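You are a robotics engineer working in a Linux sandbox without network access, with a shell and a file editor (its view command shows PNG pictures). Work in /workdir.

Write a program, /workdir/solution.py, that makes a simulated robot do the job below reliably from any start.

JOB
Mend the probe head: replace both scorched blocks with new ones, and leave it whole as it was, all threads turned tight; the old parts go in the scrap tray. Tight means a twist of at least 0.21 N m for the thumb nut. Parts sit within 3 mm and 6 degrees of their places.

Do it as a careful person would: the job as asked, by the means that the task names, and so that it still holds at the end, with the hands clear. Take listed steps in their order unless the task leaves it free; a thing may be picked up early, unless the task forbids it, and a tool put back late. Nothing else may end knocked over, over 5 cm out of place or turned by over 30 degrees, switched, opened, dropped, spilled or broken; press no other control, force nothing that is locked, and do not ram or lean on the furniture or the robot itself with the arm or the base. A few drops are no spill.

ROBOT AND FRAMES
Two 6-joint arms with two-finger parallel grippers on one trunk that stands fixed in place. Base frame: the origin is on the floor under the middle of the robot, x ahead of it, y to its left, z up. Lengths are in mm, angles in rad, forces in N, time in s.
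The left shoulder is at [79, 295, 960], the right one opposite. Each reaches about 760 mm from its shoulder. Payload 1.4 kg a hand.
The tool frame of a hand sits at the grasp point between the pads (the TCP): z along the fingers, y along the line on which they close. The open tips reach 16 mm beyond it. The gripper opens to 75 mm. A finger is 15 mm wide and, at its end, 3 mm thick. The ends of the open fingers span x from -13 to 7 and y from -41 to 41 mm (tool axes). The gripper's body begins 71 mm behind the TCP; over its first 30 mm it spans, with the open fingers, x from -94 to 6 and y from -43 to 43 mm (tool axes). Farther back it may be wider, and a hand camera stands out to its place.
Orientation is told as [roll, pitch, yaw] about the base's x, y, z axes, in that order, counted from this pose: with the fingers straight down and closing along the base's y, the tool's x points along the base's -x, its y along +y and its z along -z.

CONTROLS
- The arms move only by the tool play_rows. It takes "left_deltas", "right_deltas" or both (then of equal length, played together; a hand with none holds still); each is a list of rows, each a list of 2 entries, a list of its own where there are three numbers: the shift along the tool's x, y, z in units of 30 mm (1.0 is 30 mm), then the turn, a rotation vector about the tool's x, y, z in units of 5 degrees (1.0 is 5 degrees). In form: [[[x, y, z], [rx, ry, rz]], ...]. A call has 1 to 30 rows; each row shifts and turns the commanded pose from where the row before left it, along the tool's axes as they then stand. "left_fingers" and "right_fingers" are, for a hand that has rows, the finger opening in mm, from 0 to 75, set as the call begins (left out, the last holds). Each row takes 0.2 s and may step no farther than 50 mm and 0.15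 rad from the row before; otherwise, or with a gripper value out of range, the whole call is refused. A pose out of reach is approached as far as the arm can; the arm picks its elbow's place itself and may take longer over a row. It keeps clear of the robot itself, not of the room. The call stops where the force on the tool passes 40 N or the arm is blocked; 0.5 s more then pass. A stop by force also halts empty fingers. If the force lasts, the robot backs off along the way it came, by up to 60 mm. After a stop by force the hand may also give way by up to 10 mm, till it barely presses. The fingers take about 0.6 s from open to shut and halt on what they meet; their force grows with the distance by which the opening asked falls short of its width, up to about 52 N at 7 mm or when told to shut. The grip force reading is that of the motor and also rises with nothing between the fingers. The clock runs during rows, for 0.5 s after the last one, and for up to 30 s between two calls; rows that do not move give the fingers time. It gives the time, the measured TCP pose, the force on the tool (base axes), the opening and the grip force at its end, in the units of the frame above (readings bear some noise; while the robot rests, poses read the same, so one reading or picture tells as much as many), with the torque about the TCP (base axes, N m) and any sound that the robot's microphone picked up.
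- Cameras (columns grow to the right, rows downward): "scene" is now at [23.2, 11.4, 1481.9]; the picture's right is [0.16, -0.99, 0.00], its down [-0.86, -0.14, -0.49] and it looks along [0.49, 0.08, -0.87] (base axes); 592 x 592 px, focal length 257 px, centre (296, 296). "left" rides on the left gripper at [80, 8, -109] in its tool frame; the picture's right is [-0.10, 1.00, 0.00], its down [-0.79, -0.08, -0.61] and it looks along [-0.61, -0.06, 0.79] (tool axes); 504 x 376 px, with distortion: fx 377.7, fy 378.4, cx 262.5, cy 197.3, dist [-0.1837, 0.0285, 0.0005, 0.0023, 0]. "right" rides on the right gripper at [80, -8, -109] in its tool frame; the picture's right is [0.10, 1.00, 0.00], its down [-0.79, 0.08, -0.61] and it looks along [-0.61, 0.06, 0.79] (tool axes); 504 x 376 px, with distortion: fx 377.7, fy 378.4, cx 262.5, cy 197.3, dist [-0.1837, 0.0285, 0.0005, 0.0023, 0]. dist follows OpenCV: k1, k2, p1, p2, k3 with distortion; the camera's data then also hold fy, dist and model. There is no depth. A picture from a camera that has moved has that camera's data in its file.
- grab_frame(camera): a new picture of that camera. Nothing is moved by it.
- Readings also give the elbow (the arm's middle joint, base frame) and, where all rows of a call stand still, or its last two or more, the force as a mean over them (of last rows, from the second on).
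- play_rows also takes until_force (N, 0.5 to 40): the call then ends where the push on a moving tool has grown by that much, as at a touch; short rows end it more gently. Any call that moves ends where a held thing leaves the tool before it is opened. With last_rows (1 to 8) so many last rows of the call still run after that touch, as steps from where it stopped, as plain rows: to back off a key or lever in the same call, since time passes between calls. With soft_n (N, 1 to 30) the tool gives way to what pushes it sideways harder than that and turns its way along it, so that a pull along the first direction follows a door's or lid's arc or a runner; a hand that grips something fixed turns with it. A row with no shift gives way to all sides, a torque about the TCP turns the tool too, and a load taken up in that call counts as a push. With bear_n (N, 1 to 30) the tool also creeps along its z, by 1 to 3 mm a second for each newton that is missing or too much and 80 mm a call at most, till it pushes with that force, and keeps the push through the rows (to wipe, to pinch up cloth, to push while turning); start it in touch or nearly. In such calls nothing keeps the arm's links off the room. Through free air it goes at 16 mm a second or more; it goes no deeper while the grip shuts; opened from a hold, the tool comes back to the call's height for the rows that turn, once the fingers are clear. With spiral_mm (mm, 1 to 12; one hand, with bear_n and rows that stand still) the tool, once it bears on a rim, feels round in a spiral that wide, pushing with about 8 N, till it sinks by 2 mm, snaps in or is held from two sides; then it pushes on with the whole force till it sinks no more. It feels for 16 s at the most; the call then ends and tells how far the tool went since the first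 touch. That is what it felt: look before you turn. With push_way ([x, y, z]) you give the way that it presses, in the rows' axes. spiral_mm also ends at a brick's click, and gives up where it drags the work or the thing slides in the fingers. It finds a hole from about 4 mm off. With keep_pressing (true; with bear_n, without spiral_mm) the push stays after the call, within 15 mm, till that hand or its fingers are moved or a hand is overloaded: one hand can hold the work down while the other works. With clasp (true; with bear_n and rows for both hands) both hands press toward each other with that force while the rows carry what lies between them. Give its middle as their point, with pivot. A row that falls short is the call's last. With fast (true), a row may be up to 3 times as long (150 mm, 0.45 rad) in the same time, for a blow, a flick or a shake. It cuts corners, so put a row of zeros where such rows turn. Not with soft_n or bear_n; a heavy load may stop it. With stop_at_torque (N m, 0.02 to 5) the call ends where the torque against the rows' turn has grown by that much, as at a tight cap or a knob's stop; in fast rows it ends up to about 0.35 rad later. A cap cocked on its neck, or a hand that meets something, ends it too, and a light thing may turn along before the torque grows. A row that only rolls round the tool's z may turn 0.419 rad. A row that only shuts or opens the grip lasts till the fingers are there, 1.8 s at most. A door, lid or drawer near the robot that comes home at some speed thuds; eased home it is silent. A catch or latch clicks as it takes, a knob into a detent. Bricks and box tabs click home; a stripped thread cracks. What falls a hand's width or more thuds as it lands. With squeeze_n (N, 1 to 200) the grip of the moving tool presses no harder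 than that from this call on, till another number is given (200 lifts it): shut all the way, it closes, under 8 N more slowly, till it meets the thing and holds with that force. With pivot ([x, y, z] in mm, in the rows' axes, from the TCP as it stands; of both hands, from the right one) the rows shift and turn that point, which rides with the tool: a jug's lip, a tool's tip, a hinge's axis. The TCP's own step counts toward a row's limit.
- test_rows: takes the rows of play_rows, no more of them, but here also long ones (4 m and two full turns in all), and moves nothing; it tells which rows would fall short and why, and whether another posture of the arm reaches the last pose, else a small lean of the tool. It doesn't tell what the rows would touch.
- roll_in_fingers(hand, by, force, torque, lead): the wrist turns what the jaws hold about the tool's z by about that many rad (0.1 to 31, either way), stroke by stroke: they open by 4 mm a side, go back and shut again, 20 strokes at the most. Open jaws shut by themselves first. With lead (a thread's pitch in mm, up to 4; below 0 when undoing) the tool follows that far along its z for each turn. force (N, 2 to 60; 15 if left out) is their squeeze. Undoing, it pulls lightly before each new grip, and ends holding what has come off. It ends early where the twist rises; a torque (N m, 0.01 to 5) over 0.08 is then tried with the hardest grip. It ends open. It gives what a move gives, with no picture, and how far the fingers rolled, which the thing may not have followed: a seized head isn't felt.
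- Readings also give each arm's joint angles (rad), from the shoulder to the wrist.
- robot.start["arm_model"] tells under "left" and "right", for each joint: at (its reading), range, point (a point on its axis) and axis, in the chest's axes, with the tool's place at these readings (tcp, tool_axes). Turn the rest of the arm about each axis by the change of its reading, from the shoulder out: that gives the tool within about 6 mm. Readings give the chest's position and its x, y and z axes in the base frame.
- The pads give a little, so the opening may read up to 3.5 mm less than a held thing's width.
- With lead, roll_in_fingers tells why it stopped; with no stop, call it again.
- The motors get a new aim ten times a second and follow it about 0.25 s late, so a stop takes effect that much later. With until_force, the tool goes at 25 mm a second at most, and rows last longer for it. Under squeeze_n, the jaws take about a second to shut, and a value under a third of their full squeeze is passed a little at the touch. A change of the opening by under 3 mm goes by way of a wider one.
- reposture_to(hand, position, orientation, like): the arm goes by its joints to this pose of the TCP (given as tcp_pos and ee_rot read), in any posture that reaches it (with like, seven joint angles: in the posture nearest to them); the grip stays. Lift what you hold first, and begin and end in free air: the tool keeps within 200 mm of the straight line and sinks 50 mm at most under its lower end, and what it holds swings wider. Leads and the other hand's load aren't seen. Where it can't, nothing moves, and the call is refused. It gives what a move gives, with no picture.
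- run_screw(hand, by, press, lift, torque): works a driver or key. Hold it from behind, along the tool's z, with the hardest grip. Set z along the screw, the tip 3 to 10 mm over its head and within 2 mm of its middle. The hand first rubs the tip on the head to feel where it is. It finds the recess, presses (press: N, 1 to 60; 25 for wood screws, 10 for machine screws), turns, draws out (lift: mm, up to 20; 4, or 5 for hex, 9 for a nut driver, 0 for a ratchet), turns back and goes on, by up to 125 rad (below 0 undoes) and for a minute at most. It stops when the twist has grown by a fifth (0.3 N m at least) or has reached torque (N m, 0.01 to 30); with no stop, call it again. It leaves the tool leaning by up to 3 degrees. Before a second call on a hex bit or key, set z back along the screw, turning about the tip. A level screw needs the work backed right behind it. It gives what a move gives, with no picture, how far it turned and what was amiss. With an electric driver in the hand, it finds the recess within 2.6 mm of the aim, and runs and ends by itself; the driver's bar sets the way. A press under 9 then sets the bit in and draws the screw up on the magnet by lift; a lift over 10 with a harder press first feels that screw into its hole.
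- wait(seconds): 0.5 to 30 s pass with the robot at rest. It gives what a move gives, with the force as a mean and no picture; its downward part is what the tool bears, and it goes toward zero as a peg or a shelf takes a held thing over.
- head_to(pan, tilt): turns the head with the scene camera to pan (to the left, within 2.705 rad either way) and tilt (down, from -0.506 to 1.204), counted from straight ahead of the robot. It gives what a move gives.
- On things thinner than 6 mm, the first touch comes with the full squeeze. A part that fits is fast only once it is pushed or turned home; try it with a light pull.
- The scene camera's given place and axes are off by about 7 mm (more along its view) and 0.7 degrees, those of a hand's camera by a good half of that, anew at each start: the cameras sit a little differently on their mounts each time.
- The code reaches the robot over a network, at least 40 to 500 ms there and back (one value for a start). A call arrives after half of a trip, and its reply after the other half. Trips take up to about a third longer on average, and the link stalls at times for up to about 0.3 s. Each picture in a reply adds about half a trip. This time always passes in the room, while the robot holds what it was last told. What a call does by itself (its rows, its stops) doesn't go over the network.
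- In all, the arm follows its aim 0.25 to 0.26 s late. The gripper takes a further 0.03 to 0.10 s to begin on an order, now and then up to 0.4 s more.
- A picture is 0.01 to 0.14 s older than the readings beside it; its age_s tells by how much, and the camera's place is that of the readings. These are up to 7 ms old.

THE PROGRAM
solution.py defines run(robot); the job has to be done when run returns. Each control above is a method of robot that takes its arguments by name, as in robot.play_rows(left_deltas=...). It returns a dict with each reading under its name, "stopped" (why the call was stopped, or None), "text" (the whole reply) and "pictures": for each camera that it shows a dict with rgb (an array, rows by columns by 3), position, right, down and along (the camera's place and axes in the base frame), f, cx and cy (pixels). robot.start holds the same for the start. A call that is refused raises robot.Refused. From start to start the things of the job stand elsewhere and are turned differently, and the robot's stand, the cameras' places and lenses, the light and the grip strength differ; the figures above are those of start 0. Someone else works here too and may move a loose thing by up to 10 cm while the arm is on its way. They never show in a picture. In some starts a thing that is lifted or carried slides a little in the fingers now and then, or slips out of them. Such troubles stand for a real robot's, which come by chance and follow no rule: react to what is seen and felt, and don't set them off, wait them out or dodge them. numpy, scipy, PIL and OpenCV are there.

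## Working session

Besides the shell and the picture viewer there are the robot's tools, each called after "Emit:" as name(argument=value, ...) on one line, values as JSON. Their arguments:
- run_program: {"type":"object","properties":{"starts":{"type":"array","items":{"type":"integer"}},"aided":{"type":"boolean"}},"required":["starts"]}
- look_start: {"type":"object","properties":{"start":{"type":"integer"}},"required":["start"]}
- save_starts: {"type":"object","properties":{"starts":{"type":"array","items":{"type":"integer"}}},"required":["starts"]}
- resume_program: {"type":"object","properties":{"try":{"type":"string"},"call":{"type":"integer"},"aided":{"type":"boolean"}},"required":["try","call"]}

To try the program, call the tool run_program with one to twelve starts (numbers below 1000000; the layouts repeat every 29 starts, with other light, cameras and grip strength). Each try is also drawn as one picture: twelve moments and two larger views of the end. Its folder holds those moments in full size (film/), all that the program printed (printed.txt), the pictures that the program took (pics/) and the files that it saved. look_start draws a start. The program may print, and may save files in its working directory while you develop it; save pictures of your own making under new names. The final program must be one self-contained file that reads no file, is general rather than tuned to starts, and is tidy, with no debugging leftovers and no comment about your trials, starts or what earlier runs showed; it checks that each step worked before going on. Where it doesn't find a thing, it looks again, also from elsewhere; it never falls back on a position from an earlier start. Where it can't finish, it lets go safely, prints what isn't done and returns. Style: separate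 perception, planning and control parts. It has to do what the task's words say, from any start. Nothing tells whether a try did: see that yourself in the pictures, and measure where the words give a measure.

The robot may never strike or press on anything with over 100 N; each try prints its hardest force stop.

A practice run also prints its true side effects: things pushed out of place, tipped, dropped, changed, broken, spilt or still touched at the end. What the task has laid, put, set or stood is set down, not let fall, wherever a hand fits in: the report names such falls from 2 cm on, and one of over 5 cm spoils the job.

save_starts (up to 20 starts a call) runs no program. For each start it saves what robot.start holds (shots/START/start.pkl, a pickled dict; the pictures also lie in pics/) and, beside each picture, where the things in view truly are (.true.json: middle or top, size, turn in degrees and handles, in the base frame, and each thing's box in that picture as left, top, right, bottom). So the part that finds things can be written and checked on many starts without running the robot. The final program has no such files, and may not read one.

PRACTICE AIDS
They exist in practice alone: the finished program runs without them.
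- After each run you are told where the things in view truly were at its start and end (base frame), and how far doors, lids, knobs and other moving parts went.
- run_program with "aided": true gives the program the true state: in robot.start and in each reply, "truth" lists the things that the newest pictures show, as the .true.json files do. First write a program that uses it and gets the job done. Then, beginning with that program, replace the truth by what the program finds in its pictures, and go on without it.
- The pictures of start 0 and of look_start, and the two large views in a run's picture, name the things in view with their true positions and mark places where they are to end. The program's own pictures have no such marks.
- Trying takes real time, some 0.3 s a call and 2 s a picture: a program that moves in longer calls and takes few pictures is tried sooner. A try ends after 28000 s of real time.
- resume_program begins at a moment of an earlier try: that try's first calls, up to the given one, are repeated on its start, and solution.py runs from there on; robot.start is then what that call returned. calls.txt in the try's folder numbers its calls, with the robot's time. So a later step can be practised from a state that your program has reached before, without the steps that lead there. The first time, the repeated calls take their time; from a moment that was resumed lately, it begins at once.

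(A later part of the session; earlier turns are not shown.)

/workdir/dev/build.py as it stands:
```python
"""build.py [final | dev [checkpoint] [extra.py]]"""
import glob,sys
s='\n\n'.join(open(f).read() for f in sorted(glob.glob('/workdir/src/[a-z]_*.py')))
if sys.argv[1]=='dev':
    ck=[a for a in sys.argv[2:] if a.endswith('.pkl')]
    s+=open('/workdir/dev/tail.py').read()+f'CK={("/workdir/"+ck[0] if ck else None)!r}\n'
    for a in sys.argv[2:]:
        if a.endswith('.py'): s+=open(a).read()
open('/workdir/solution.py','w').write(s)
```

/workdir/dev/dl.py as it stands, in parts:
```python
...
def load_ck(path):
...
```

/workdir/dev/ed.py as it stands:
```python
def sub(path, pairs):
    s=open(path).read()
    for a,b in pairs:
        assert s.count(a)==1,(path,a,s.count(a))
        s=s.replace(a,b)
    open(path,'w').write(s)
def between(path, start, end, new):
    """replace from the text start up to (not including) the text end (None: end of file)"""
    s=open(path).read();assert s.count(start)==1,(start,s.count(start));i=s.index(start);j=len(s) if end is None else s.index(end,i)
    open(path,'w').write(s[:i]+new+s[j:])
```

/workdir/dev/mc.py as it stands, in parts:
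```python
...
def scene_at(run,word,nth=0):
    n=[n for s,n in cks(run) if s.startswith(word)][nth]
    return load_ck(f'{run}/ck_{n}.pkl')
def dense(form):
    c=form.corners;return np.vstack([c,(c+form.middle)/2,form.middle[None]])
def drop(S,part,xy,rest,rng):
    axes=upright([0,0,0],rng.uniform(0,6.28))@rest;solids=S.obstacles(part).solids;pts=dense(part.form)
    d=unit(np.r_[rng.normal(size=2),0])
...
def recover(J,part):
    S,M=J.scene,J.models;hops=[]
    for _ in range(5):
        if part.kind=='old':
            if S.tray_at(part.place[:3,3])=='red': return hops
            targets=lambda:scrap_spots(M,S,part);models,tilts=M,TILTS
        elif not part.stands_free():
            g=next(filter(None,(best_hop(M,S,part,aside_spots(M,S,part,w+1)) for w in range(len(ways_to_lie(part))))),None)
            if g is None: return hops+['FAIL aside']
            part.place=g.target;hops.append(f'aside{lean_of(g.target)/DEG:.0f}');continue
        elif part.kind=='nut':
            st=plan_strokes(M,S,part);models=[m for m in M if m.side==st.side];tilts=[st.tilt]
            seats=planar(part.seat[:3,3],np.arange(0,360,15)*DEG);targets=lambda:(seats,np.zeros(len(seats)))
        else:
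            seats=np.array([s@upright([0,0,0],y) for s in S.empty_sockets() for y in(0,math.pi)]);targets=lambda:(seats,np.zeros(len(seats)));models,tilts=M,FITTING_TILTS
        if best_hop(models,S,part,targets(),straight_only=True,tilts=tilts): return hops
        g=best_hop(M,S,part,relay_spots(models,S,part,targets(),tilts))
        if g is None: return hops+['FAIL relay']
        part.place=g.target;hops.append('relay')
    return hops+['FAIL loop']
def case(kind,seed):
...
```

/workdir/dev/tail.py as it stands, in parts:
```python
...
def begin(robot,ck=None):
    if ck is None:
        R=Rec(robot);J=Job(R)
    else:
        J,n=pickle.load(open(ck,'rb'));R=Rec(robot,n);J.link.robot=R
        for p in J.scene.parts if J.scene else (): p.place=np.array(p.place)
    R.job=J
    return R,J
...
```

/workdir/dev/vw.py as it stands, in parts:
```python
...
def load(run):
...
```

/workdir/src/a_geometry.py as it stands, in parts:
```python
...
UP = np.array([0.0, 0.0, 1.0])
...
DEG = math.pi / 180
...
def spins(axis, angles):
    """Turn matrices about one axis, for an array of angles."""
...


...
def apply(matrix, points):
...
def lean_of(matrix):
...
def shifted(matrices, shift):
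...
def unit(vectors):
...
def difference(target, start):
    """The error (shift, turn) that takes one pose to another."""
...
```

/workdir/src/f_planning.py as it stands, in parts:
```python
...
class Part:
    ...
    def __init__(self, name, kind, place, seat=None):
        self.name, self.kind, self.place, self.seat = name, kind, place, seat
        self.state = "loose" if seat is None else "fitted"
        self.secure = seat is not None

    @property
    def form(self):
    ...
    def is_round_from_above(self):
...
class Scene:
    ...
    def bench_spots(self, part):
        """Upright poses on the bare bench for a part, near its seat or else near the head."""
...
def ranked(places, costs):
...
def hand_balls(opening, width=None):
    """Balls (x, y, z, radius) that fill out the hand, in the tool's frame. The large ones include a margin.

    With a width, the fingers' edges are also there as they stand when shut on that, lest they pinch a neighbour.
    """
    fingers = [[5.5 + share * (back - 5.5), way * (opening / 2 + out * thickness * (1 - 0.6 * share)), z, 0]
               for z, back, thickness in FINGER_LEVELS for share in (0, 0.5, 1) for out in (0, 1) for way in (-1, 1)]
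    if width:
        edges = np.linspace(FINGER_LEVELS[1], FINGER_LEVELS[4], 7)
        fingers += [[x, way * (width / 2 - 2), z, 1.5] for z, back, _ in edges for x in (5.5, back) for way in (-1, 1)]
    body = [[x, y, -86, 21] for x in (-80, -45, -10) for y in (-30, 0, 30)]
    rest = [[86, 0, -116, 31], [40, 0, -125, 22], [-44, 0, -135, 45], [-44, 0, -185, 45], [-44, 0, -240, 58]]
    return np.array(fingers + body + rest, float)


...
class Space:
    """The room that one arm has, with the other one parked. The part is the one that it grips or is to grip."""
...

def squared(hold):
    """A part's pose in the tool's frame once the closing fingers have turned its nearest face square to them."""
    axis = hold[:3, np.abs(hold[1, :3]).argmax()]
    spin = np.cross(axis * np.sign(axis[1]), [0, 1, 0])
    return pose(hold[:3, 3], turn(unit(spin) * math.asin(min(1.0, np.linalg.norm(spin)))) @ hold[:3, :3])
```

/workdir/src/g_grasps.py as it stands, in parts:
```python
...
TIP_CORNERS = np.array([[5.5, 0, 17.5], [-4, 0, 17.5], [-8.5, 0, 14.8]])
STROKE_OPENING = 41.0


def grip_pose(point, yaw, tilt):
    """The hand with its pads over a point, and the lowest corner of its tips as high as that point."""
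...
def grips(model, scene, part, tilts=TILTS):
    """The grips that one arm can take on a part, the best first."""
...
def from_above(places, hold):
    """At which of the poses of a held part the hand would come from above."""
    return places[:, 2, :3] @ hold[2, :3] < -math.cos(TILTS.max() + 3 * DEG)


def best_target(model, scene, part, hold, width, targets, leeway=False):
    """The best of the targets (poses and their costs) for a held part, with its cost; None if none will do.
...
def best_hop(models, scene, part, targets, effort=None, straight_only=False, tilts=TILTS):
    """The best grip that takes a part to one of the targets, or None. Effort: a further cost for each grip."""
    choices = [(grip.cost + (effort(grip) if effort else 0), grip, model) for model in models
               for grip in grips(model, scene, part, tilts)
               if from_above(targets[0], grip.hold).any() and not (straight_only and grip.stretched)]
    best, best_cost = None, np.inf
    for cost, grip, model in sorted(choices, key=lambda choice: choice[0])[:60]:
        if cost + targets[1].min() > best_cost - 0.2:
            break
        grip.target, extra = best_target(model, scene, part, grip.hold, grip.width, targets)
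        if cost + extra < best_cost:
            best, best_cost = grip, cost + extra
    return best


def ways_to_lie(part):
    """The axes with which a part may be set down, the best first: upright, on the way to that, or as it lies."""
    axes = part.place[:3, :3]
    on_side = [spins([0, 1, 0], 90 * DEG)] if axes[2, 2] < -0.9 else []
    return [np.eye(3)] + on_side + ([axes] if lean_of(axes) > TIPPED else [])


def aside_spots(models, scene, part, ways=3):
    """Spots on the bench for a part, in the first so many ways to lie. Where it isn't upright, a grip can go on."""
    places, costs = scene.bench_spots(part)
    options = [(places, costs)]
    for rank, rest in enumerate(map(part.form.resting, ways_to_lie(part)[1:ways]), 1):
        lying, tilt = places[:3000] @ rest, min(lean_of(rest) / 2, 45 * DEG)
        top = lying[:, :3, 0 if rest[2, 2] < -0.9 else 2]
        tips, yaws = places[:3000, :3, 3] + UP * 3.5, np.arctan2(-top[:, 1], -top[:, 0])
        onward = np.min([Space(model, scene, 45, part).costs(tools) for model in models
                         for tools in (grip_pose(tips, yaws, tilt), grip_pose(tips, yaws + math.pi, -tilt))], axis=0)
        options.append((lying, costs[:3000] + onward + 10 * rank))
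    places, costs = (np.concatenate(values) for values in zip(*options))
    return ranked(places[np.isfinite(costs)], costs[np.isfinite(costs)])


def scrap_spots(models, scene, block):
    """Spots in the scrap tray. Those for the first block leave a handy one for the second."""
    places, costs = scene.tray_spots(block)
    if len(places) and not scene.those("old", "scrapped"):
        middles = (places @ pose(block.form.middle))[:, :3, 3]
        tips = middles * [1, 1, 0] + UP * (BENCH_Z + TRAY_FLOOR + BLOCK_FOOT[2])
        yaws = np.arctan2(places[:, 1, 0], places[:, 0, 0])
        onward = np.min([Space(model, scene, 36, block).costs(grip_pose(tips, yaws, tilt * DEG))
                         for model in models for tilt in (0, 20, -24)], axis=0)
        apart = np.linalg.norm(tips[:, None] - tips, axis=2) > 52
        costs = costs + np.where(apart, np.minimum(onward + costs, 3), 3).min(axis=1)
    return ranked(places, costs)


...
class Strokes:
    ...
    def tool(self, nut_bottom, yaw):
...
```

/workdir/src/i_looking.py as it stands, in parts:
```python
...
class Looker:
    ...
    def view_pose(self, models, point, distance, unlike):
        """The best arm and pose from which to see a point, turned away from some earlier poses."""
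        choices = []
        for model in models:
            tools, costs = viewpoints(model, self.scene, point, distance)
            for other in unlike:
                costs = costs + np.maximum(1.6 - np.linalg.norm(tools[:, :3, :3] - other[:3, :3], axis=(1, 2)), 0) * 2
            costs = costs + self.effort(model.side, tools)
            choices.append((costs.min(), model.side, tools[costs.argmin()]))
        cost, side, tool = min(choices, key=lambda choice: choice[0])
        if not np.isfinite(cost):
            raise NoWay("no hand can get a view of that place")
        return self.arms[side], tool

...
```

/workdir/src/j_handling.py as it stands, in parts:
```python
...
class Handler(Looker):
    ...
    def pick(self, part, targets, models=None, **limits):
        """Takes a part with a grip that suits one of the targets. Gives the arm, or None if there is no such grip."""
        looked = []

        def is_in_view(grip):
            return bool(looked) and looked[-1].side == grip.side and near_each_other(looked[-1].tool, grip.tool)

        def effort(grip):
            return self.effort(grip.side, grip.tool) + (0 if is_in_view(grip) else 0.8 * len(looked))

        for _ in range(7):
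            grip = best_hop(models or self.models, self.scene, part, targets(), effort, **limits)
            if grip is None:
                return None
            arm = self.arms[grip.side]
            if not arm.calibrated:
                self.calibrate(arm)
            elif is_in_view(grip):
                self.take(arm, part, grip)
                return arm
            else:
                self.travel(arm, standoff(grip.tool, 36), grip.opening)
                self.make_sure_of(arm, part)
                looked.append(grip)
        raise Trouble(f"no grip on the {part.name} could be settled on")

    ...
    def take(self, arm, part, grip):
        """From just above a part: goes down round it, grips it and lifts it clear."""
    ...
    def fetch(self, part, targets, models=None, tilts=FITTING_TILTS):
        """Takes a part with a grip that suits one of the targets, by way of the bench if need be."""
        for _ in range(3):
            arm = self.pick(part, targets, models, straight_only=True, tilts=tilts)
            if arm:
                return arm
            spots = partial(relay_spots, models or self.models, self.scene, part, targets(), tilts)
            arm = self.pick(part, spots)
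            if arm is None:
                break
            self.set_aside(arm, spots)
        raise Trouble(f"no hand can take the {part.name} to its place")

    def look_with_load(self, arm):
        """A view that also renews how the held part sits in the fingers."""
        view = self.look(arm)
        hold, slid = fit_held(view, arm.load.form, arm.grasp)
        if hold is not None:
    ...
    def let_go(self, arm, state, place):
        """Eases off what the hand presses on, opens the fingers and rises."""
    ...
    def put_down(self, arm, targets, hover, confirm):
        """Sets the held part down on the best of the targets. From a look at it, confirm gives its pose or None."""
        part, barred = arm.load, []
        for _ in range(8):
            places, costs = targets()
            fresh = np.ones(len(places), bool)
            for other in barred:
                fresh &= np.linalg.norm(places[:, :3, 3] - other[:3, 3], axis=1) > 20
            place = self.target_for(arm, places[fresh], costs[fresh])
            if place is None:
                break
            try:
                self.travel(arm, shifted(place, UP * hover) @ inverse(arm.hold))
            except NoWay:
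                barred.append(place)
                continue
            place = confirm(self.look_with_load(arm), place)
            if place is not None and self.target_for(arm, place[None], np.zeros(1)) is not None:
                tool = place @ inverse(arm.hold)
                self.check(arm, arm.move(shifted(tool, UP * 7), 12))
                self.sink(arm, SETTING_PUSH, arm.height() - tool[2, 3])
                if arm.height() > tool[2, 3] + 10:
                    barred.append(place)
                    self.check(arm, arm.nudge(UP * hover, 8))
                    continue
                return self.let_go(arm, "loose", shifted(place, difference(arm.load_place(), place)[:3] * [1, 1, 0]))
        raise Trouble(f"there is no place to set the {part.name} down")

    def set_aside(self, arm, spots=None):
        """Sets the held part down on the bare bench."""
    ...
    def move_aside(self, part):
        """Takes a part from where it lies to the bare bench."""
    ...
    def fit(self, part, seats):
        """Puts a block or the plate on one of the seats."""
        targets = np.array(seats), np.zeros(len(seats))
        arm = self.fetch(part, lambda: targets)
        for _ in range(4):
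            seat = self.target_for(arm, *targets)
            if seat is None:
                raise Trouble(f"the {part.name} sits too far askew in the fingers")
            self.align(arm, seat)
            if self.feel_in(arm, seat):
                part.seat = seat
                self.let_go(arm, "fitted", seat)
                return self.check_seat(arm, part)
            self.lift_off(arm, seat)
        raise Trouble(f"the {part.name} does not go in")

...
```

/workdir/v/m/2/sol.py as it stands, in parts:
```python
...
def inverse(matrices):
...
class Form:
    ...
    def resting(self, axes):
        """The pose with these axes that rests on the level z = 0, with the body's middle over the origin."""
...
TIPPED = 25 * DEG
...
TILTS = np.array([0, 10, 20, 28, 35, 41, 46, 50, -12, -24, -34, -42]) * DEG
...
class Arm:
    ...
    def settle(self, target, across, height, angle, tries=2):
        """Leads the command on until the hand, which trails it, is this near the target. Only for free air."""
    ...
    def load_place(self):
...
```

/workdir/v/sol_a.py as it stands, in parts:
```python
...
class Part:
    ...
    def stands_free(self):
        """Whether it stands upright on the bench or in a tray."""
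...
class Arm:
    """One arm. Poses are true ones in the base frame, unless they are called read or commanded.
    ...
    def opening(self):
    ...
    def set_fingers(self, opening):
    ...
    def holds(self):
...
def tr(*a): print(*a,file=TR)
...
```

```bash
cd /workdir/dev && cat > p1.py <<'E'
from ed import *
sub('../src/f_planning.py',[('''    body = [[x, y, -86, 21] for x in (-80, -45, -10) for y in (-30, 0, 30)]
''','''    body = [[x, y, z, radius] for x, z, radius in ((-88, -66, 17), (-80, -86, 21), (-45, -86, 21), (-10, -86, 21))
            for y in (-30, 0, 30)]
'''),('''        self.secure = seat is not None
''','''        self.secure, self.failed_grips = seat is not None, []
''')])
between('../src/g_grasps.py','def ways_to_lie(','def scrap_spots','''def ways_to_lie(part):
    """The axes with which a part may be set down: as upright as one turn of the wrist gets it, or else as it lies."""
    lean = lean_of(part.place)
    axis = [0, 1, 0] if part.is_round_from_above() else unit(np.cross(part.place[2, :3], UP))
    return [spins(axis, max(0.0, lean - WIDEST_TURN))] + [part.place[:3, :3]] * (lean > TIPPED)


def aside_spots(models, scene, part, ways=2):
    """Spots on the bench for a part, in the first so many ways to lie. Where it stays tipped, a grip can go on."""
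    spots, spot_costs = scene.bench_spots(part)
    options = []
    for rank, rest in enumerate(map(part.form.resting, ways_to_lie(part)[:ways])):
        places, costs = spots @ rest, spot_costs + 10 * rank
        if lean_of(rest) > TIPPED:
            places, costs, tilt = places[:3000], costs[:3000], min(lean_of(rest), WIDEST_TURN) / 2
            top = places[:, :3, 0 if rest[2, 2] < -0.9 else 2]
            tips, yaws = spots[:3000, :3, 3] + UP * 3.5, np.arctan2(-top[:, 1], -top[:, 0])
            onward = grip_pose(tips, yaws, tilt + 5 * DEG), grip_pose(tips, yaws + math.pi, 5 * DEG - tilt)
            costs = costs + np.min([Space(model, scene, 45, part).costs(tools) for model in models for tools in onward],
                                   axis=0)
        options.append((places[np.isfinite(costs)], costs[np.isfinite(costs)]))
    return ranked(*map(np.concatenate, zip(*options)))


''')
sub('../src/g_grasps.py',[("STROKE_OPENING = 41.0\n","STROKE_OPENING, WIDEST_TURN = 41.0, 80 * DEG\n")])
sub('../src/j_handling.py',[('''            return self.effort(grip.side, grip.tool) + (0 if is_in_view(grip) else 0.8 * len(looked))
''','''            failures = sum(likeness(grip.tool, tool) for tool in part.failed_grips)
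            return self.effort(grip.side, grip.tool) + failures + (0 if is_in_view(grip) else 0.8 * len(looked))
'''),('''                self.take(arm, part, grip)
                return arm
''','''                part.failed_grips.append(grip.tool)
                self.take(arm, part, grip)
                part.failed_grips.clear()
                return arm
'''),('''                return self.let_go(arm, "loose", shifted(place, difference(arm.load_place(), place)[:3] * [1, 1, 0]))
''','''                place = shifted(place, difference(arm.load_place(), place)[:3] * [1, 1, 0])
                return self.let_go(arm, "loose" if lean_of(place) < 3 * DEG else "lost", place)
''')])
sub('../src/i_looking.py',[('''            for other in unlike:
                costs = costs + np.maximum(1.6 - np.linalg.norm(tools[:, :3, :3] - other[:3, :3], axis=(1, 2)), 0) * 2
            costs = costs + self.effort(model.side, tools)
''','''            costs = costs + 2 * sum(likeness(tools, other) for other in unlike) + self.effort(model.side, tools)
''')])
sub('../src/f_planning.py',[('''def squared(hold):''','''def likeness(tools, other):
    """How like another pose each of these is turned; nought from about 70 degrees on."""
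    return np.maximum(1.6 - np.linalg.norm(tools[..., :3, :3] - other[:3, :3], axis=(-2, -1)), 0)


def squared(hold):''')])
sub('mc.py',[("    return load_ck(f'{run}/ck_{n}.pkl')","    return load_ck(f'{run}/ck_{n}.pkl')\ndef settle(form,place):\n    lean=lean_of(place);rest=min(map(lean_of,form.rests),key=lambda o:abs(o-lean))\n    axes=spins(unit(np.cross(UP,place[:3,2])),rest-lean)@place[:3,:3]\n    return shifted(form.resting(axes),[*apply(place,form.middle)[:2],apply(place,form.corners)[:,2].min()])"),
("part.place=g.target;hops.append(f'aside{lean_of(g.target)/DEG:.0f}')","part.place=settle(part.form,g.target);hops.append(f'aside{lean_of(g.target)/DEG:.0f}/{math.degrees(math.asin(g.tool[2,0])):.0f}')")])
sub('tail.py',[("p.place=np.array(p.place)","p.place=np.array(p.place);p.failed_grips=getattr(p,'failed_grips',[])")])
E
python p1.py && grep -n "def unit" -A4 ../src/a_geometry.py && grep -n "def spins" -A8 ../src/a_geometry.py && export OMP_NUM_THREADS=1 OPENBLAS_NUM_THREADS=1 && (timeout 400 python mc.py nut 120 > ../v/mc_nut.txt 2>&1 &  timeout 400 python mc.py new 100 > ../v/mc_new.txt 2>&1; wait); grep -c . ../v/mc_nut.txt ../v/mc_new.txt; grep "FAIL\|BAD\|Error" ../v/mc_nut.txt ../v/mc_new.txt | cut -d: -f2-; head -20 ../v/mc_nut.txt ../v/mc_new.txt
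```

```text
87:def unit(vectors):
88-    return vectors / np.maximum(np.linalg.norm(vectors, axis=-1, keepdims=True), 1e-9)
89-
90-
91-def corrected(tools, errors):
39:def spins(axis, angles):
40-    """Turn matrices about one axis, for an array of angles."""
41-    cross = np.cross(np.eye(3), axis)
42-    angles = np.asarray(angles)[..., None, None]
43-    return np.eye(3) + np.sin(angles) * cross + (1 - np.cos(angles)) * (cross @ cross)
44-
45-
46-def planar(positions, yaws):
47-    return poses(positions, spins(UP, yaws))
../v/mc_nut.txt:46
../v/mc_new.txt:53
4 start149 [ 55. -31.  21.] lean 180 yaw 64 pushed 4 tray None ['FAIL aside'] 2s
18 start159 [-75.  27.  26.] lean 0 yaw 6 pushed 0 tray None ['FAIL aside'] 1s
26 start155 [-181.  -16.    6.] lean 180 yaw -165 pushed 0 tray None ['aside180/0', 'aside180/0', 'aside180/0', 'aside180/0', 'aside180/0', 'FAIL loop'] 52s
42 start138 [ 82. -29.  21.] lean 180 yaw 58 pushed 0 tray None ['FAIL aside'] 4s
==> ../v/mc_nut.txt <==
0 start155 [-140.  -47.   11.] lean 0 yaw 37 pushed 0 tray None [] 0s
1 start160 [295. -76.  11.] lean 0 yaw 73 pushed 0 tray None [] 0s
2 start155 [-103.   -8.   52.] lean 0 yaw 154 pushed 34 tray None ['aside0/0'] 1s
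3 start153 [-91. -18.  55.] lean 90 yaw -168 pushed 0 tray None ['aside10/-50'] 14s
4 start149 [ 55. -31.  21.] lean 180 yaw 64 pushed 4 tray None ['FAIL aside'] 2s
5 start147 [112. -18.  55.] lean 90 yaw -33 pushed 7 tray None ['aside10/-46'] 8s
6 start158 [163. -73.  14.] lean 45 yaw -107 pushed 0 tray None ['aside0/-20'] 4s
7 start162 [141. -26.   6.] lean 180 yaw 136 pushed 23 tray None ['aside100/34', 'aside10/42', 'relay'] 18s
8 start149 [-47.  62.  11.] lean 0 yaw -67 pushed 10 tray None [] 0s
9 start158 [144. -61.   6.] lean 180 yaw 105 pushed 0 tray None ['aside100/-41', 'aside10/34'] 11s
10 start153 [129. -24.  11.] lean 0 yaw 77 pushed 8 tray None ['relay'] 1s
11 start139 [-46.  16.  52.] lean 0 yaw -134 pushed 26 tray None ['aside0/0'] 1s
12 start146 [-41.  24.  52.] lean 0 yaw 16 pushed 0 tray None ['aside0/0'] 2s
13 start159 [105. -10.  47.] lean 180 yaw -4 pushed 0 tray None ['aside100/34', 'aside10/34', 'relay'] 12s
14 start148 [138. -60.   6.] lean 180 yaw 33 pushed 12 tray None ['aside100/-46', 'aside10/34'] 13s
15 start162 [109.  -5.  52.] lean 0 yaw 33 pushed 0 tray None ['aside0/0'] 1s
16 start118 [138. -82.  11.] lean 0 yaw 109 pushed 0 tray None [] 0s
17 start150 [116. -37.  29.] lean 45 yaw 40 pushed 13 tray None ['aside0/-28'] 5s
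18 start159 [-75.  27.  26.] lean 0 yaw 6 pushed 0 tray None ['FAIL aside'] 1s
19 start145 [-73. -13.  52.] lean 0 yaw 56 pushed 0 tray None ['aside0/0'] 1s

==> ../v/mc_new.txt <==
0 start155 [273.   1.  21.] lean 61 yaw 103 pushed 0 tray green ['aside61/-41', 'aside0/-28'] 12s
2 start155 [-58.  -8.  30.] lean 0 yaw 37 pushed 0 tray None ['aside0/-20'] 4s
3 start153 [  8. -26.  30.] lean 0 yaw -70 pushed 0 tray None ['aside0/-20', 'relay'] 7s
4 start149 [ 35. -24.  30.] lean 90 yaw -89 pushed 22 tray None ['aside10/-46'] 12s
5 start147 [76. 29. 30.] lean 0 yaw -42 pushed 0 tray None ['aside0/-10'] 2s
6 start158 [195. -14.  17.] lean 61 yaw -107 pushed 0 tray None ['aside0/-28'] 4s
8 start149 [117. -28.  29.] lean 55 yaw -84 pushed 12 tray None ['aside0/-46'] 7s
9 start158 [138.  26.  15.] lean 90 yaw 104 pushed 20 tray None ['aside90/-20', 'aside10/34'] 12s
10 start153 [70. 27. 29.] lean 55 yaw -177 pushed 40 tray None ['aside55/-41', 'aside0/-28'] 7s
11 start139 [ 46. -33.  27.] lean 90 yaw -175 pushed 0 tray None ['aside10/-41'] 7s
12 start146 [154.  -4.  15.] lean 90 yaw -142 pushed 1 tray None ['aside10/-50'] 8s
13 start159 [63. 26. 30.] lean 90 yaw 115 pushed 14 tray None ['aside90/0', 'aside10/-46'] 18s
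14 start148 [ 48. -40.  27.] lean 90 yaw -13 pushed 0 tray None ['aside10/-46'] 15s
15 start162 [189.  32.  12.] lean 90 yaw 177 pushed 0 tray None ['aside90/-28', 'aside10/34'] 11s
16 start118 [218.  89.  15.] lean 90 yaw -172 pushed 38 tray green ['aside90/-20', 'aside10/34'] 9s
17 start150 [148. -19.  15.] lean 0 yaw -87 pushed 13 tray None [] 1s
19 start145 [137.  16.  14.] lean 55 yaw 33 pushed 17 tray None ['aside0/-35'] 4s
21 start154 [46. 34. 29.] lean 55 yaw 128 pushed 0 tray None ['aside0/-35'] 4s
22 start150 [208.  62.  12.] lean 90 yaw 113 pushed 37 tray None ['aside90/-35', 'aside10/34'] 12s
25 start118 [196. -59.  15.] lean 90 yaw -110 pushed 0 tray None ['aside10/34'] 5s
```

```bash
cd /workdir/dev && cat > a_tmp.py <<'E'
from mc import *
J,part,run,s=case('nut',26);S,M=J.scene,J.models
for it in range(2):
    t=aside_spots(M,S,part,1);print('targets',len(t[0]),t[1][:3])
    for m in M:
        G=[g for g in grips(m,S,part) if from_above(t[0],g.hold).any()]
        print(m.side,len(G))
        ok=[(round(g.cost,1),round(-math.degrees(math.asin(g.tool[2,0]))),round(best_target(m,S,part,g.hold,g.width,t)[1],1)) for g in G[:40]]
        print(ok)
    g=best_hop(M,S,part,aside_spots(M,S,part,2));part.place=g.target;print((inverse(S.head)@g.target)[:3,3],g.target[:3,3])
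E
OMP_NUM_THREADS=1 python a_tmp.py
```

```text
targets 1087 [2.02 2.02 2.1 ]
left 165
[(np.float64(1.1), 28, inf), (np.float64(1.1), 28, inf), (np.float64(1.1), 28, inf), (np.float64(1.1), 28, inf), (np.float64(1.1), 28, inf), (np.float64(1.1), 28, inf), (np.float64(1.1), 28, inf), (np.float64(1.1), 28, inf), (np.float64(1.1), 28, inf), (np.float64(1.1), 28, inf), (np.float64(1.1), 28, inf), (np.float64(1.1), 28, inf), (np.float64(1.3), 28, inf), (np.float64(1.3), 28, inf), (np.float64(1.3), 28, inf), (np.float64(1.3), 28, inf), (np.float64(1.3), 28, inf), (np.float64(1.3), 28, inf), (np.float64(1.3), 28, inf), (np.float64(1.3), 28, inf), (np.float64(1.3), 28, inf), (np.float64(1.3), 28, inf), (np.float64(1.3), 28, inf), (np.float64(1.3), 28, inf), (np.float64(1.4), 35, inf), (np.float64(1.4), 35, inf), (np.float64(1.4), 35, inf), (np.float64(1.4), 35, inf), (np.float64(1.4), 35, inf), (np.float64(1.4), 35, inf), (np.float64(1.4), 35, inf), (np.float64(1.4), 35, inf), (np.float64(1.4), 28, inf), (np.float64(1.5), -34, np.float64(3.3)), (np.float64(1.5), -34, np.float64(3.3)), (np.float64(1.5), -34, np.float64(3.3)), (np.float64(1.5), -34, np.float64(3.3)), (np.float64(1.5), 35, inf), (np.float64(1.5), 35, inf), (np.float64(1.5), 35, inf)]
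right 202
[(np.float64(1.1), 28, inf), (np.float64(1.1), 28, inf), (np.float64(1.1), 28, inf), (np.float64(1.1), 28, inf), (np.float64(1.1), 28, inf), (np.float64(1.1), 28, inf), (np.float64(1.1), 28, inf), (np.float64(1.1), 28, inf), (np.float64(1.1), 28, inf), (np.float64(1.1), 28, inf), (np.float64(1.1), 28, inf), (np.float64(1.1), 28, inf), (np.float64(1.1), 28, inf), (np.float64(1.3), 28, inf), (np.float64(1.3), 28, inf), (np.float64(1.3), 28, inf), (np.float64(1.3), 28, inf), (np.float64(1.3), 28, inf), (np.float64(1.3), 28, inf), (np.float64(1.3), 28, inf), (np.float64(1.3), 28, inf), (np.float64(1.3), 28, inf), (np.float64(1.3), 28, inf), (np.float64(1.3), 28, inf), (np.float64(1.3), 28, inf), (np.float64(1.3), 28, inf), (np.float64(1.4), 35, inf), (np.float64(1.4), 35, inf), (np.float64(1.4), 35, inf), (np.float64(1.4), 35, inf), (np.float64(1.4), 35, inf), (np.float64(1.4), 35, inf), (np.float64(1.4), 35, inf), (np.float64(1.4), 35, inf), (np.float64(1.4), 35, inf), (np.float64(1.4), 35, inf), (np.float64(1.4), 35, inf), (np.float64(1.5), 35, inf), (np.float64(1.5), 35, inf), (np.float64(1.5), 35, inf)]
[ -90. -120.   17.] [348.53 -97.88 737.  ]
targets 1019 [1.87 1.98 2.07]
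left 172
[(np.float64(1.1), 28, inf), (np.float64(1.1), 28, inf), (np.float64(1.1), 28, inf), (np.float64(1.1), 28, inf), (np.float64(1.1), 28, inf), (np.float64(1.1), 28, inf), (np.float64(1.1), 28, inf), (np.float64(1.1), 28, inf), (np.float64(1.1), 28, inf), (np.float64(1.1), 28, inf), (np.float64(1.1), 28, inf), (np.float64(1.3), 28, inf), (np.float64(1.3), 28, inf), (np.float64(1.3), 28, inf), (np.float64(1.3), 28, inf), (np.float64(1.3), 28, inf), (np.float64(1.3), 28, inf), (np.float64(1.3), 28, inf), (np.float64(1.3), 28, inf), (np.float64(1.3), 28, inf), (np.float64(1.3), 28, inf), (np.float64(1.3), 28, inf), (np.float64(1.3), 28, inf), (np.float64(1.4), 35, inf), (np.float64(1.4), 35, inf), (np.float64(1.4), 35, inf), (np.float64(1.4), 35, inf), (np.float64(1.4), 35, inf), (np.float64(1.4), 35, inf), (np.float64(1.4), 35, inf), (np.float64(1.4), 35, inf), (np.float64(1.4), 35, inf), (np.float64(1.4), 35, inf), (np.float64(1.4), 28, inf), (np.float64(1.4), 28, inf), (np.float64(1.5), 28, inf), (np.float64(1.5), 35, inf), (np.float64(1.5), 35, inf), (np.float64(1.5), 35, inf), (np.float64(1.5), 35, inf)]
right 230
[(np.float64(1.1), 28, inf), (np.float64(1.1), 28, inf), (np.float64(1.1), 28, inf), (np.float64(1.1), 28, inf), (np.float64(1.1), 28, inf), (np.float64(1.1), 28, inf), (np.float64(1.1), 28, inf), (np.float64(1.1), 28, inf), (np.float64(1.1), 28, inf), (np.float64(1.1), 28, inf), (np.float64(1.1), 28, inf), (np.float64(1.1), 28, inf), (np.float64(1.1), 28, inf), (np.float64(1.3), 28, inf), (np.float64(1.3), 28, inf), (np.float64(1.3), 28, inf), (np.float64(1.3), 28, inf), (np.float64(1.3), 28, inf), (np.float64(1.3), 28, inf), (np.float64(1.3), 28, inf), (np.float64(1.3), 28, inf), (np.float64(1.3), 28, inf), (np.float64(1.3), 28, inf), (np.float64(1.3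), 28, inf), (np.float64(1.3), 28, inf), (np.float64(1.3), 28, inf), (np.float64(1.4), 35, inf), (np.float64(1.4), 35, inf), (np.float64(1.4), 35, inf), (np.float64(1.4), 35, inf), (np.float64(1.4), 35, inf), (np.float64(1.4), 35, inf), (np.float64(1.4), 35, inf), (np.float64(1.4), 35, inf), (np.float64(1.4), 35, inf), (np.float64(1.4), 35, inf), (np.float64(1.4), 35, inf), (np.float64(1.4), 35, inf), (np.float64(1.5), -34, np.float64(3.6)), (np.float64(1.5), -34, np.float64(3.6))]
[-195.  -12.   17.] [349.63  52.74 737.  ]
```

```bash
cd /workdir/dev && cat > p1.py <<'E'
from ed import *
sub('../src/g_grasps.py',[('''    best, best_cost = None, np.inf
    for cost, grip, model in sorted(choices, key=lambda choice: choice[0])[:60]:
        if cost + targets[1].min() > best_cost - 0.2:
            break
        grip.target, extra = best_target(model, scene, part, grip.hold, grip.width, targets)
''','''    best, best_cost, by_hold = None, np.inf, {}
    for cost, grip, model in sorted(choices, key=lambda choice: choice[0]):
        if cost + targets[1].min() > best_cost - 0.2 or len(by_hold) == 60:
            break
        key = grip.side, *np.rint(50 * grip.hold).flat
        if key not in by_hold:
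            by_hold[key] = best_target(model, scene, part, grip.hold, grip.width, targets)
        grip.target, extra = by_hold[key]
'''),('''    return places[:, 2, :3] @ hold[2, :3] < -math.cos(TILTS.max() + 3 * DEG)
''','''    back, _, down = hold[:3, :3] @ places[:, 2, :3].T
    return (down < -math.cos(TILTS.max() + 3 * DEG)) & (back < -math.sin(TILTS.min() - 3 * DEG))
''')])
E
python p1.py && export OMP_NUM_THREADS=1 OPENBLAS_NUM_THREADS=1 && (timeout 400 python mc.py nut 120 > ../v/mc_nut.txt 2>&1 &  timeout 400 python mc.py old 100 > ../v/mc_old.txt 2>&1; wait); grep -c . ../v/mc_nut.txt ../v/mc_old.txt; grep "FAIL\|BAD\|Error" ../v/mc_nut.txt ../v/mc_old.txt | cut -d: -f2-
```

```text
../v/mc_nut.txt:78
../v/mc_old.txt:86
4 start149 [ 55. -31.  21.] lean 180 yaw 64 pushed 4 tray None ['FAIL aside'] 2s
18 start159 [-75.  27.  26.] lean 0 yaw 6 pushed 0 tray None ['FAIL aside'] 1s
42 start138 [ 82. -29.  21.] lean 180 yaw 58 pushed 0 tray None ['FAIL aside'] 3s
1 start160 [-46. -12.  27.] lean 90 yaw -63 pushed 2 tray None ['FAIL relay'] 6s
14 start148 [-214.  -58.   16.] lean 90 yaw -13 pushed 16 tray None ['FAIL relay'] 15s
15 start162 [-99.  22.  27.] lean 90 yaw 177 pushed 32 tray None ['FAIL relay'] 6s
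27 start121 [-52.  -2.  29.] lean 55 yaw 59 pushed 17 tray None ['FAIL relay'] 5s
30 start139 [-97. -26.  27.] lean 90 yaw 148 pushed 33 tray None ['FAIL relay'] 10s
31 start145 [-165.   79.   17.] lean 61 yaw 149 pushed 25 tray None ['FAIL relay'] 4s
32 start159 [-108.   15.   30.] lean 90 yaw 124 pushed 2 tray None ['FAIL relay'] 9s
42 start138 [-172.  -80.   12.] lean 90 yaw 156 pushed 0 tray None ['FAIL relay'] 9s
44 start147 [-133.   46.   15.] lean 90 yaw 128 pushed 0 tray None ['FAIL relay'] 5s
46 start118 [-20.  30.  29.] lean 55 yaw -149 pushed 0 tray None ['FAIL relay'] 3s
51 start157 [-41.  43.  30.] lean 90 yaw -103 pushed 0 tray None ['FAIL relay'] 5s
58 start118 [-84.  18.  32.] lean 61 yaw -129 pushed 28 tray None ['FAIL relay'] 4s
59 start153 [  6. -25.  27.] lean 90 yaw -177 pushed 9 tray None ['FAIL relay'] 7s
69 start138 [-171.  -91.   12.] lean 90 yaw 76 pushed 33 tray None ['FAIL relay'] 10s
89 start155 [-182.  112.   14.] lean 55 yaw 99 pushed 12 tray None ['FAIL relay'] 3s
92 start158 [-103.  -20.   30.] lean 90 yaw 83 pushed 13 tray None ['FAIL relay'] 9s
99 start164 [-91. -26.  27.] lean 90 yaw -6 pushed 13 tray None ['FAIL relay'] 9s
BAD 17 of 85
```

```bash
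cd /workdir/dev && cat > p1.py <<'E'
from ed import *
sub('../src/j_handling.py',[('''        for _ in range(3):
            arm = self.pick(part, targets, models, straight_only=True, tilts=tilts)
''','''        for _ in range(4):
            arm = self.pick(part, targets, models, straight_only=True, tilts=tilts)
'''),('''            if arm is None:
                break
            self.set_aside(arm, spots)
''','''            if arm:
                self.set_aside(arm, spots)
            elif part.stands_free():
                break
            else:
                self.move_aside(part)
''')])
sub('mc.py',[("        if g is None: return hops+['FAIL relay']\n","""        if g is None and not part.stands_free():
            g=next(filter(None,(best_hop(M,S,part,aside_spots(M,S,part,w+1)) for w in range(len(ways_to_lie(part))))),None)
            if g is not None: part.place=settle(part.form,g.target);hops.append('aside');continue
        if g is None: return hops+['FAIL relay']
""")])
E
python p1.py && cat > drops.py <<'E'

# dev stress test: lets go of the load somewhere on its way
DROP_P={'nut':0.3,'old':0.3,'new':0.3,'plate':0.3};DROP_MAX=4
_follow=Arm.follow;_st={}
def follow(a,way,**k):
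    if a.load and k.get('step')==26:
        if 'rng' not in _st: _st.update(rng=np.random.default_rng(int(abs(a.link.robot.start['left_ft_force'][0]*1e4+a.link.robot.start['left_tcp_pos'][0]*100+a.link.robot.start['pictures']['scene']['position'][0]*1e3))),n=0)
        rng=_st['rng'];way=np.array(way)
        if _st['n']<DROP_MAX and len(way)>6 and rng.random()<DROP_P[a.load.kind]:
            _st['n']+=1;s=np.r_[0,np.cumsum(np.linalg.norm(np.diff(way[:,:3,3],axis=0),axis=1))]
            cut=int(np.clip(np.searchsorted(s,rng.uniform(0.05,0.95)*s[-1]),1,len(way)-2))
            r=_follow(a,way[:cut],**k)
            if r: return r
            tr('INJECTED drop',a.load.name,(inverse(a.link.robot.job.scene.head)@a.load_place())[:3,3].round());print('(injected drop:',a.load.name+')')
            _follow(a,way[cut:cut+2],**{**k,'fingers':a.opening()+5})
            a.set_fingers(0)
            return None if not a.holds() else _follow(a,way[cut+1:],**k)
    return _follow(a,way,**k)
Arm.follow=follow
E
(OMP_NUM_THREADS=1 timeout 300 python mc.py old 1,14,15,27,30,31,32,42,44,46,51,58,59,69,89,92,99 & cd .. && python dev/build.py dev && cp solution.py v/sol_a.py && cd dev && OMP_NUM_THREADS=1 SOL=/workdir/v/sol_a.py timeout 500 python mock.py 16 5 2>&1 | tail -30; wait); cd .. && python dev/build.py dev dev/drops.py
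```

```text
1 start160 [-46. -12.  27.] lean 90 yaw -63 pushed 2 tray None ['aside'] 12s
14 start148 [-214.  -58.   16.] lean 90 yaw -13 pushed 16 tray None ['aside'] 28s
15 start162 [-99.  22.  27.] lean 90 yaw 177 pushed 32 tray None ['aside'] 14s
27 start121 [-52.  -2.  29.] lean 55 yaw 59 pushed 17 tray None ['aside'] 11s
30 start139 [-97. -26.  27.] lean 90 yaw 148 pushed 33 tray None ['aside'] 25s
31 start145 [-165.   79.   17.] lean 61 yaw 149 pushed 25 tray None ['aside'] 11s
32 start159 [-108.   15.   30.] lean 90 yaw 124 pushed 2 tray None ['aside'] 26s
42 start138 [-172.  -80.   12.] lean 90 yaw 156 pushed 0 tray None ['aside', 'relay'] 18s
START 16
The probe head is mended.
END t 781 calls 378 pics 62
   nutA [-94   0  41] T0.42 | nutB [94  0 41] T0.42 | plate [ 0  0 33] | b0 RED | b1 [-19   0   8] | b2 RED | b3 [57  0  8] | spare [-57   0   8] | spare [19  0  8]
cpu 68
START 5
The probe head is mended.
END t 744 calls 360 pics 61
   nutA [-94   0  41] T0.42 | nutB [94  0 41] T0.42 | plate [ 0  0 33] | b0 RED | b1 [-19   0   8] | b2 RED | b3 [57  0  8] | spare [-57   0   8] | spare [19  0  8]
cpu 85
44 start147 [-133.   46.   15.] lean 90 yaw 128 pushed 0 tray None ['aside'] 14s
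46 start118 [-20.  30.  29.] lean 55 yaw -149 pushed 0 tray None ['aside'] 8s
51 start157 [-41.  43.  30.] lean 90 yaw -103 pushed 0 tray None ['aside'] 11s
58 start118 [-84.  18.  32.] lean 61 yaw -129 pushed 28 tray None ['aside'] 7s
59 start153 [  6. -25.  27.] lean 90 yaw -177 pushed 9 tray None ['aside'] 9s
69 start138 [-171.  -91.   12.] lean 90 yaw 76 pushed 33 tray None ['aside'] 18s
89 start155 [-182.  112.   14.] lean 55 yaw 99 pushed 12 tray None ['FAIL relay'] 5s
92 start158 [-103.  -20.   30.] lean 90 yaw 83 pushed 13 tray None ['aside'] 11s
99 start164 [-91. -26.  27.] lean 90 yaw -6 pushed 13 tray None ['aside'] 16s
BAD 1 of 17
```

Emit:
run_program(starts=[165,166,167,168,169,170,171,172,173,174,175,178], aided=false)

```text
start 165: the program ran to its end; ended at 802 s after 390 calls; force stops 0; side effects: none; picture: runs/027_start165/film.png
truly, at the start (base frame, mm): guard plate middle [460.0, 35.0, 757.0], turned -45.0 degrees; probe block middle [560.0, -141.0, 743.0], turned 14.0 degrees; probe block middle [446.0, 49.0, 747.0], turned -45.0 degrees; probe block middle [621.0, -103.0, 743.0], turned 138.0 degrees; probe block middle [500.0, -5.0, 747.0], turned -45.0 degrees; thumb nut middle [393.0, 102.0, 769.0], turned -45.0 degrees; thumb nut middle [526.0, -31.0, 769.0], turned -45.0 degrees; scorched block middle [419.0, 76.0, 747.0], turned -45.0 degrees; scorched block middle [473.0, 22.0, 747.0], turned -45.0 degrees; scrap tray top [286.0, 144.0, 724.0], turned -31.0 degrees; leaflet middle [526.0, 279.0, 853.0], turned -40.0 degrees; scrap tray middle [286.0, 144.0, 735.0], turned -31.0 degrees; green spares tray middle [591.0, -134.0, 728.0], turned -76.0 degrees
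truly, at the end (base frame, mm): guard plate middle [413.0, -31.0, 728.0], turned -46.0 degrees; probe block middle [419.0, 76.0, 747.0], turned -45.0 degrees; probe block middle [446.0, 49.0, 747.0], turned -45.0 degrees; probe block middle [473.0, 22.0, 747.0], turned 135.0 degrees; probe block middle [500.0, -5.0, 747.0], turned -45.0 degrees; thumb nut middle [289.0, 288.0, 728.0], turned -179.0 degrees; thumb nut middle [601.0, -243.0, 728.0], turned -38.0 degrees; scorched block middle [292.0, 121.0, 743.0], turned 44.0 degrees; scorched block middle [295.0, 170.0, 743.0], turned -77.0 degrees; scrap tray top [286.0, 144.0, 724.0], turned -31.0 degrees; scrap tray middle [286.0, 144.0, 735.0], turned -31.0 degrees; leaflet middle [526.0, 279.0, 853.0], turned -40.0 degrees; mailer right outer wall middle [-18.0, 499.0, 721.0], turned to 0.0 degrees (shut 90.0, open 0.0); mailer right front ear middle [-88.0, 439.0, 721.0], turned to -0.0 degrees (shut 90.0, open 0.0); mailer right lid wing middle [100.0, 643.0, 721.0], turned to 0.0 degrees (shut 90.0, open 0.0)
truly, parts that move: mailer right outer wall turns from 90 (shut) to 0 (open) degrees: 0 at the start, 0 to 0 on the way, 0 at the end; mailer right back ear turns from 90 (shut) to 0 (open) degrees: 0 at the start, 0 to 0 on the way, 0 at the end; mailer right front ear turns from 90 (shut) to 0 (open) degrees: -0 at the start, -0 to -0 on the way, -0 at the end; mailer right lid wing turns from 90 (shut) to 0 (open) degrees: 0 at the start, 0 to 0 on the way, 0 at the end; mailer right inner wall turns from 90 (shut) to 0 (open) degrees: 0 at the start, 0 to 0 on the way, 0 at the end; mailer right wall top turns from 90 (shut) to 0 (open) degrees: 0 at the start, 0 to 0 on the way, 0 at the end
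(injected drop: guard plate)
Could not take the guard plate off: the guard plate slipped out of the fingers.
Could not stand the guard plate on the bench: no hand can take the guard plate.
Could not stand the guard plate on the bench: no hand can take the guard plate.
Could not stand the guard plate on the bench: no hand can take the guard plate.
Could not stand the guard plate on the bench: no hand can take the guard plate.
Could not stand the guard plate on the bench: no hand can take the guard plate.
(injected drop: spare block 2)
Could not fit the spare block 2: the spare block 2 slipped out of the fingers.
(injected drop: spare block 1)
Could not fit the spare block 1: the spare block 1 slipped out of the fingers.
Could not put the guard plate back: no hand can take the guard plate.
Could not put the guard plate back: no hand can take the guard plate.
Could not put the guard plate back: no hand can take the guard plate.
Could not put the guard plate back: no hand can take the guard plate.
Could not put the guard plate back: no hand can take the guard plate.
Not done: the guard plate in its seat; the left thumb nut tight; the right thumb nut tight.

start 166: the program ran to its end; ended at 985 s after 557 calls; force stops 0; side effects: none; picture: runs/027_start166/film.png
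truly, at the start (base frame, mm): guard plate middle [460.0, 35.0, 757.0], turned -45.0 degrees; probe block middle [674.0, -163.0, 743.0], turned -8.0 degrees; probe block middle [446.0, 49.0, 747.0], turned -45.0 degrees; probe block middle [698.0, -64.0, 743.0], turned -147.0 degrees; probe block middle [500.0, -5.0, 747.0], turned -45.0 degrees; thumb nut middle [393.0, 102.0, 769.0], turned -45.0 degrees; thumb nut middle [526.0, -31.0, 769.0], turned -45.0 degrees; scorched block middle [419.0, 76.0, 747.0], turned -45.0 degrees; scorched block middle [473.0, 22.0, 747.0], turned -45.0 degrees; scrap tray top [255.0, 216.0, 724.0], turned -57.0 degrees; scrap tray middle [255.0, 216.0, 735.0], turned -57.0 degrees; leaflet middle [550.0, 292.0, 853.0], turned -47.0 degrees
truly, at the end (base frame, mm): guard plate middle [460.0, 34.0, 757.0], turned -45.0 degrees; probe block middle [419.0, 76.0, 747.0], turned 135.0 degrees; probe block middle [446.0, 49.0, 747.0], turned -45.0 degrees; probe block middle [473.0, 22.0, 747.0], turned -45.0 degrees; probe block middle [500.0, -5.0, 747.0], turned -45.0 degrees; thumb nut middle [393.0, 102.0, 769.0], turned 73.0 degrees; thumb nut middle [526.0, -31.0, 769.0], turned 70.0 degrees; scorched block middle [230.0, 218.0, 743.0], turned -72.0 degrees; scorched block middle [275.0, 223.0, 743.0], turned 80.0 degrees; scrap tray top [255.0, 216.0, 724.0], turned -57.0 degrees; scrap tray middle [255.0, 216.0, 735.0], turned -57.0 degrees; mailer right outer wall middle [-18.0, 499.0, 721.0], turned to 0.0 degrees (shut 90.0, open 0.0); leaflet middle [550.0, 292.0, 853.0], turned -47.0 degrees; mailer right front ear middle [-88.0, 439.0, 721.0], turned to -0.0 degrees (shut 90.0, open 0.0); mailer right lid wing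 middle [100.0, 643.0, 721.0], turned to 0.0 degrees (shut 90.0, open 0.0)
truly, parts that move: mailer right outer wall turns from 90 (shut) to 0 (open) degrees: 0 at the start, 0 to 0 on the way, 0 at the end; mailer right back ear turns from 90 (shut) to 0 (open) degrees: 0 at the start, 0 to 0 on the way, 0 at the end; mailer right front ear turns from 90 (shut) to 0 (open) degrees: -0 at the start, -0 to -0 on the way, -0 at the end; mailer right lid wing turns from 90 (shut) to 0 (open) degrees: 0 at the start, 0 to 0 on the way, 0 at the end; mailer right inner wall turns from 90 (shut) to 0 (open) degrees: 0 at the start, 0 to 0 on the way, 0 at the end; mailer right wall top turns from 90 (shut) to 0 (open) degrees: 0 at the start, 0 to 0 on the way, 0 at the end
(injected drop: left thumb nut)
Could not unscrew the left thumb nut: the left thumb nut slipped out of the fingers.
(injected drop: left thumb nut)
Could not screw the left thumb nut on tight: the left thumb nut slipped out of the fingers.
(injected drop: right thumb nut)
Could not screw the right thumb nut on tight: the right thumb nut slipped out of the fingers.
The probe head is mended.

start 167: the program ran to its end; ended at 1218 s after 591 calls; force stops 0; side effects: none; picture: runs/027_start167/film.png
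truly, at the start (base frame, mm): guard plate middle [424.0, 0.0, 757.0], turned -45.0 degrees; probe block middle [515.0, -185.0, 743.0], turned -66.0 degrees; probe block middle [411.0, 13.0, 747.0], turned -45.0 degrees; probe block middle [603.0, -170.0, 743.0], turned -69.0 degrees; probe block middle [465.0, -40.0, 747.0], turned -45.0 degrees; thumb nut middle [358.0, 66.0, 769.0], turned -45.0 degrees; thumb nut middle [491.0, -67.0, 769.0], turned -45.0 degrees; scorched block middle [384.0, 40.0, 747.0], turned -45.0 degrees; scorched block middle [438.0, -14.0, 747.0], turned -45.0 degrees; scrap tray top [200.0, 116.0, 724.0], turned -43.0 degrees; scrap tray middle [200.0, 116.0, 735.0], turned -43.0 degrees; leaflet middle [627.0, 125.0, 853.0], turned -32.0 degrees
truly, at the end (base frame, mm): guard plate middle [424.0, -1.0, 757.0], turned -45.0 degrees; probe block middle [384.0, 40.0, 747.0], turned -45.0 degrees; probe block middle [411.0, 13.0, 747.0], turned -45.0 degrees; probe block middle [438.0, -14.0, 747.0], turned 134.0 degrees; probe block middle [465.0, -40.0, 747.0], turned -45.0 degrees; thumb nut middle [358.0, 66.0, 769.0], turned 36.0 degrees; thumb nut middle [491.0, -67.0, 769.0], turned 36.0 degrees; scorched block middle [229.0, 146.0, 743.0], turned 62.0 degrees; scorched block middle [216.0, 94.0, 736.0], turned -25.0 degrees; scrap tray top [200.0, 116.0, 724.0], turned -43.0 degrees; scrap tray middle [200.0, 116.0, 735.0], turned -43.0 degrees; mailer right back ear middle [7.0, 533.0, 721.0], turned to 0.0 degrees (shut 90.0, open 0.0); mailer right outer wall middle [-53.0, 463.0, 721.0], turned to 0.0 degrees (shut 90.0, open 0.0); mailer right lid wing middle [64.0, 608.0, 721.0], turned to 0.0 degrees (shut 90.0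, open 0.0); mailer right front ear middle [-123.0, 404.0, 721.0], turned to -0.0 degrees (shut 90.0, open 0.0)
truly, parts that move: mailer right back ear turns from 90 (shut) to 0 (open) degrees: 0 at the start, 0 to 0 on the way, 0 at the end; mailer right outer wall turns from 90 (shut) to 0 (open) degrees: 0 at the start, 0 to 0 on the way, 0 at the end; mailer right lid wing turns from 90 (shut) to 0 (open) degrees: 0 at the start, 0 to 0 on the way, 0 at the end; mailer right front ear turns from 90 (shut) to 0 (open) degrees: -0 at the start, -0 to -0 on the way, -0 at the end; mailer right inner wall turns from 90 (shut) to 0 (open) degrees: 0 at the start, 0 to 0 on the way, 0 at the end; mailer right wall top turns from 90 (shut) to 0 (open) degrees: 0 at the start, 0 to 0 on the way, 0 at the end
(injected drop: guard plate)
Could not take the guard plate off: the guard plate slipped out of the fingers.
(injected drop: block from socket 3)
Could not scrap the block from socket 3: the block from socket 3 slipped out of the fingers.
(injected drop: spare block 1)
Could not fit the spare block 1: the spare block 1 slipped out of the fingers.
(injected drop: spare block 1)
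Could not stand the spare block 1 on the bench: the spare block 1 slipped out of the fingers.
The probe head is mended.

start 168: the program ran to its end; ended at 608 s after 336 calls; force stops 0; side effects: none; picture: runs/027_start168/film.png
truly, at the start (base frame, mm): guard plate middle [300.0, -300.0, 757.0], turned -90.0 degrees; probe block middle [239.0, -489.0, 743.0], turned -11.0 degrees; probe block middle [300.0, -281.0, 747.0], turned -90.0 degrees; probe block middle [297.0, -471.0, 743.0], turned 3.0 degrees; probe block middle [300.0, -357.0, 747.0], turned -90.0 degrees; thumb nut middle [300.0, -206.0, 769.0], turned -90.0 degrees; thumb nut middle [300.0, -394.0, 769.0], turned -90.0 degrees; scorched block middle [300.0, -243.0, 747.0], turned -90.0 degrees; scorched block middle [300.0, -319.0, 747.0], turned -90.0 degrees; scrap tray top [263.0, -48.0, 724.0], turned -79.0 degrees; scrap tray middle [263.0, -48.0, 735.0], turned -79.0 degrees; fuse carton middle [230.0, 185.0, 728.0], turned -95.0 degrees; screw carton middle [330.0, 188.0, 728.0], turned -87.0 degrees; leaflet middle [545.0, -338.0, 853.0], turned -76.0 degrees; green spares tray middle [271.0, -495.0, 728.0], turned -101.0 degrees; mailer right inner wall middle [290.0, 296.0, 721.0], turned to 0.0 degrees (shut 90.0, open 0.0)
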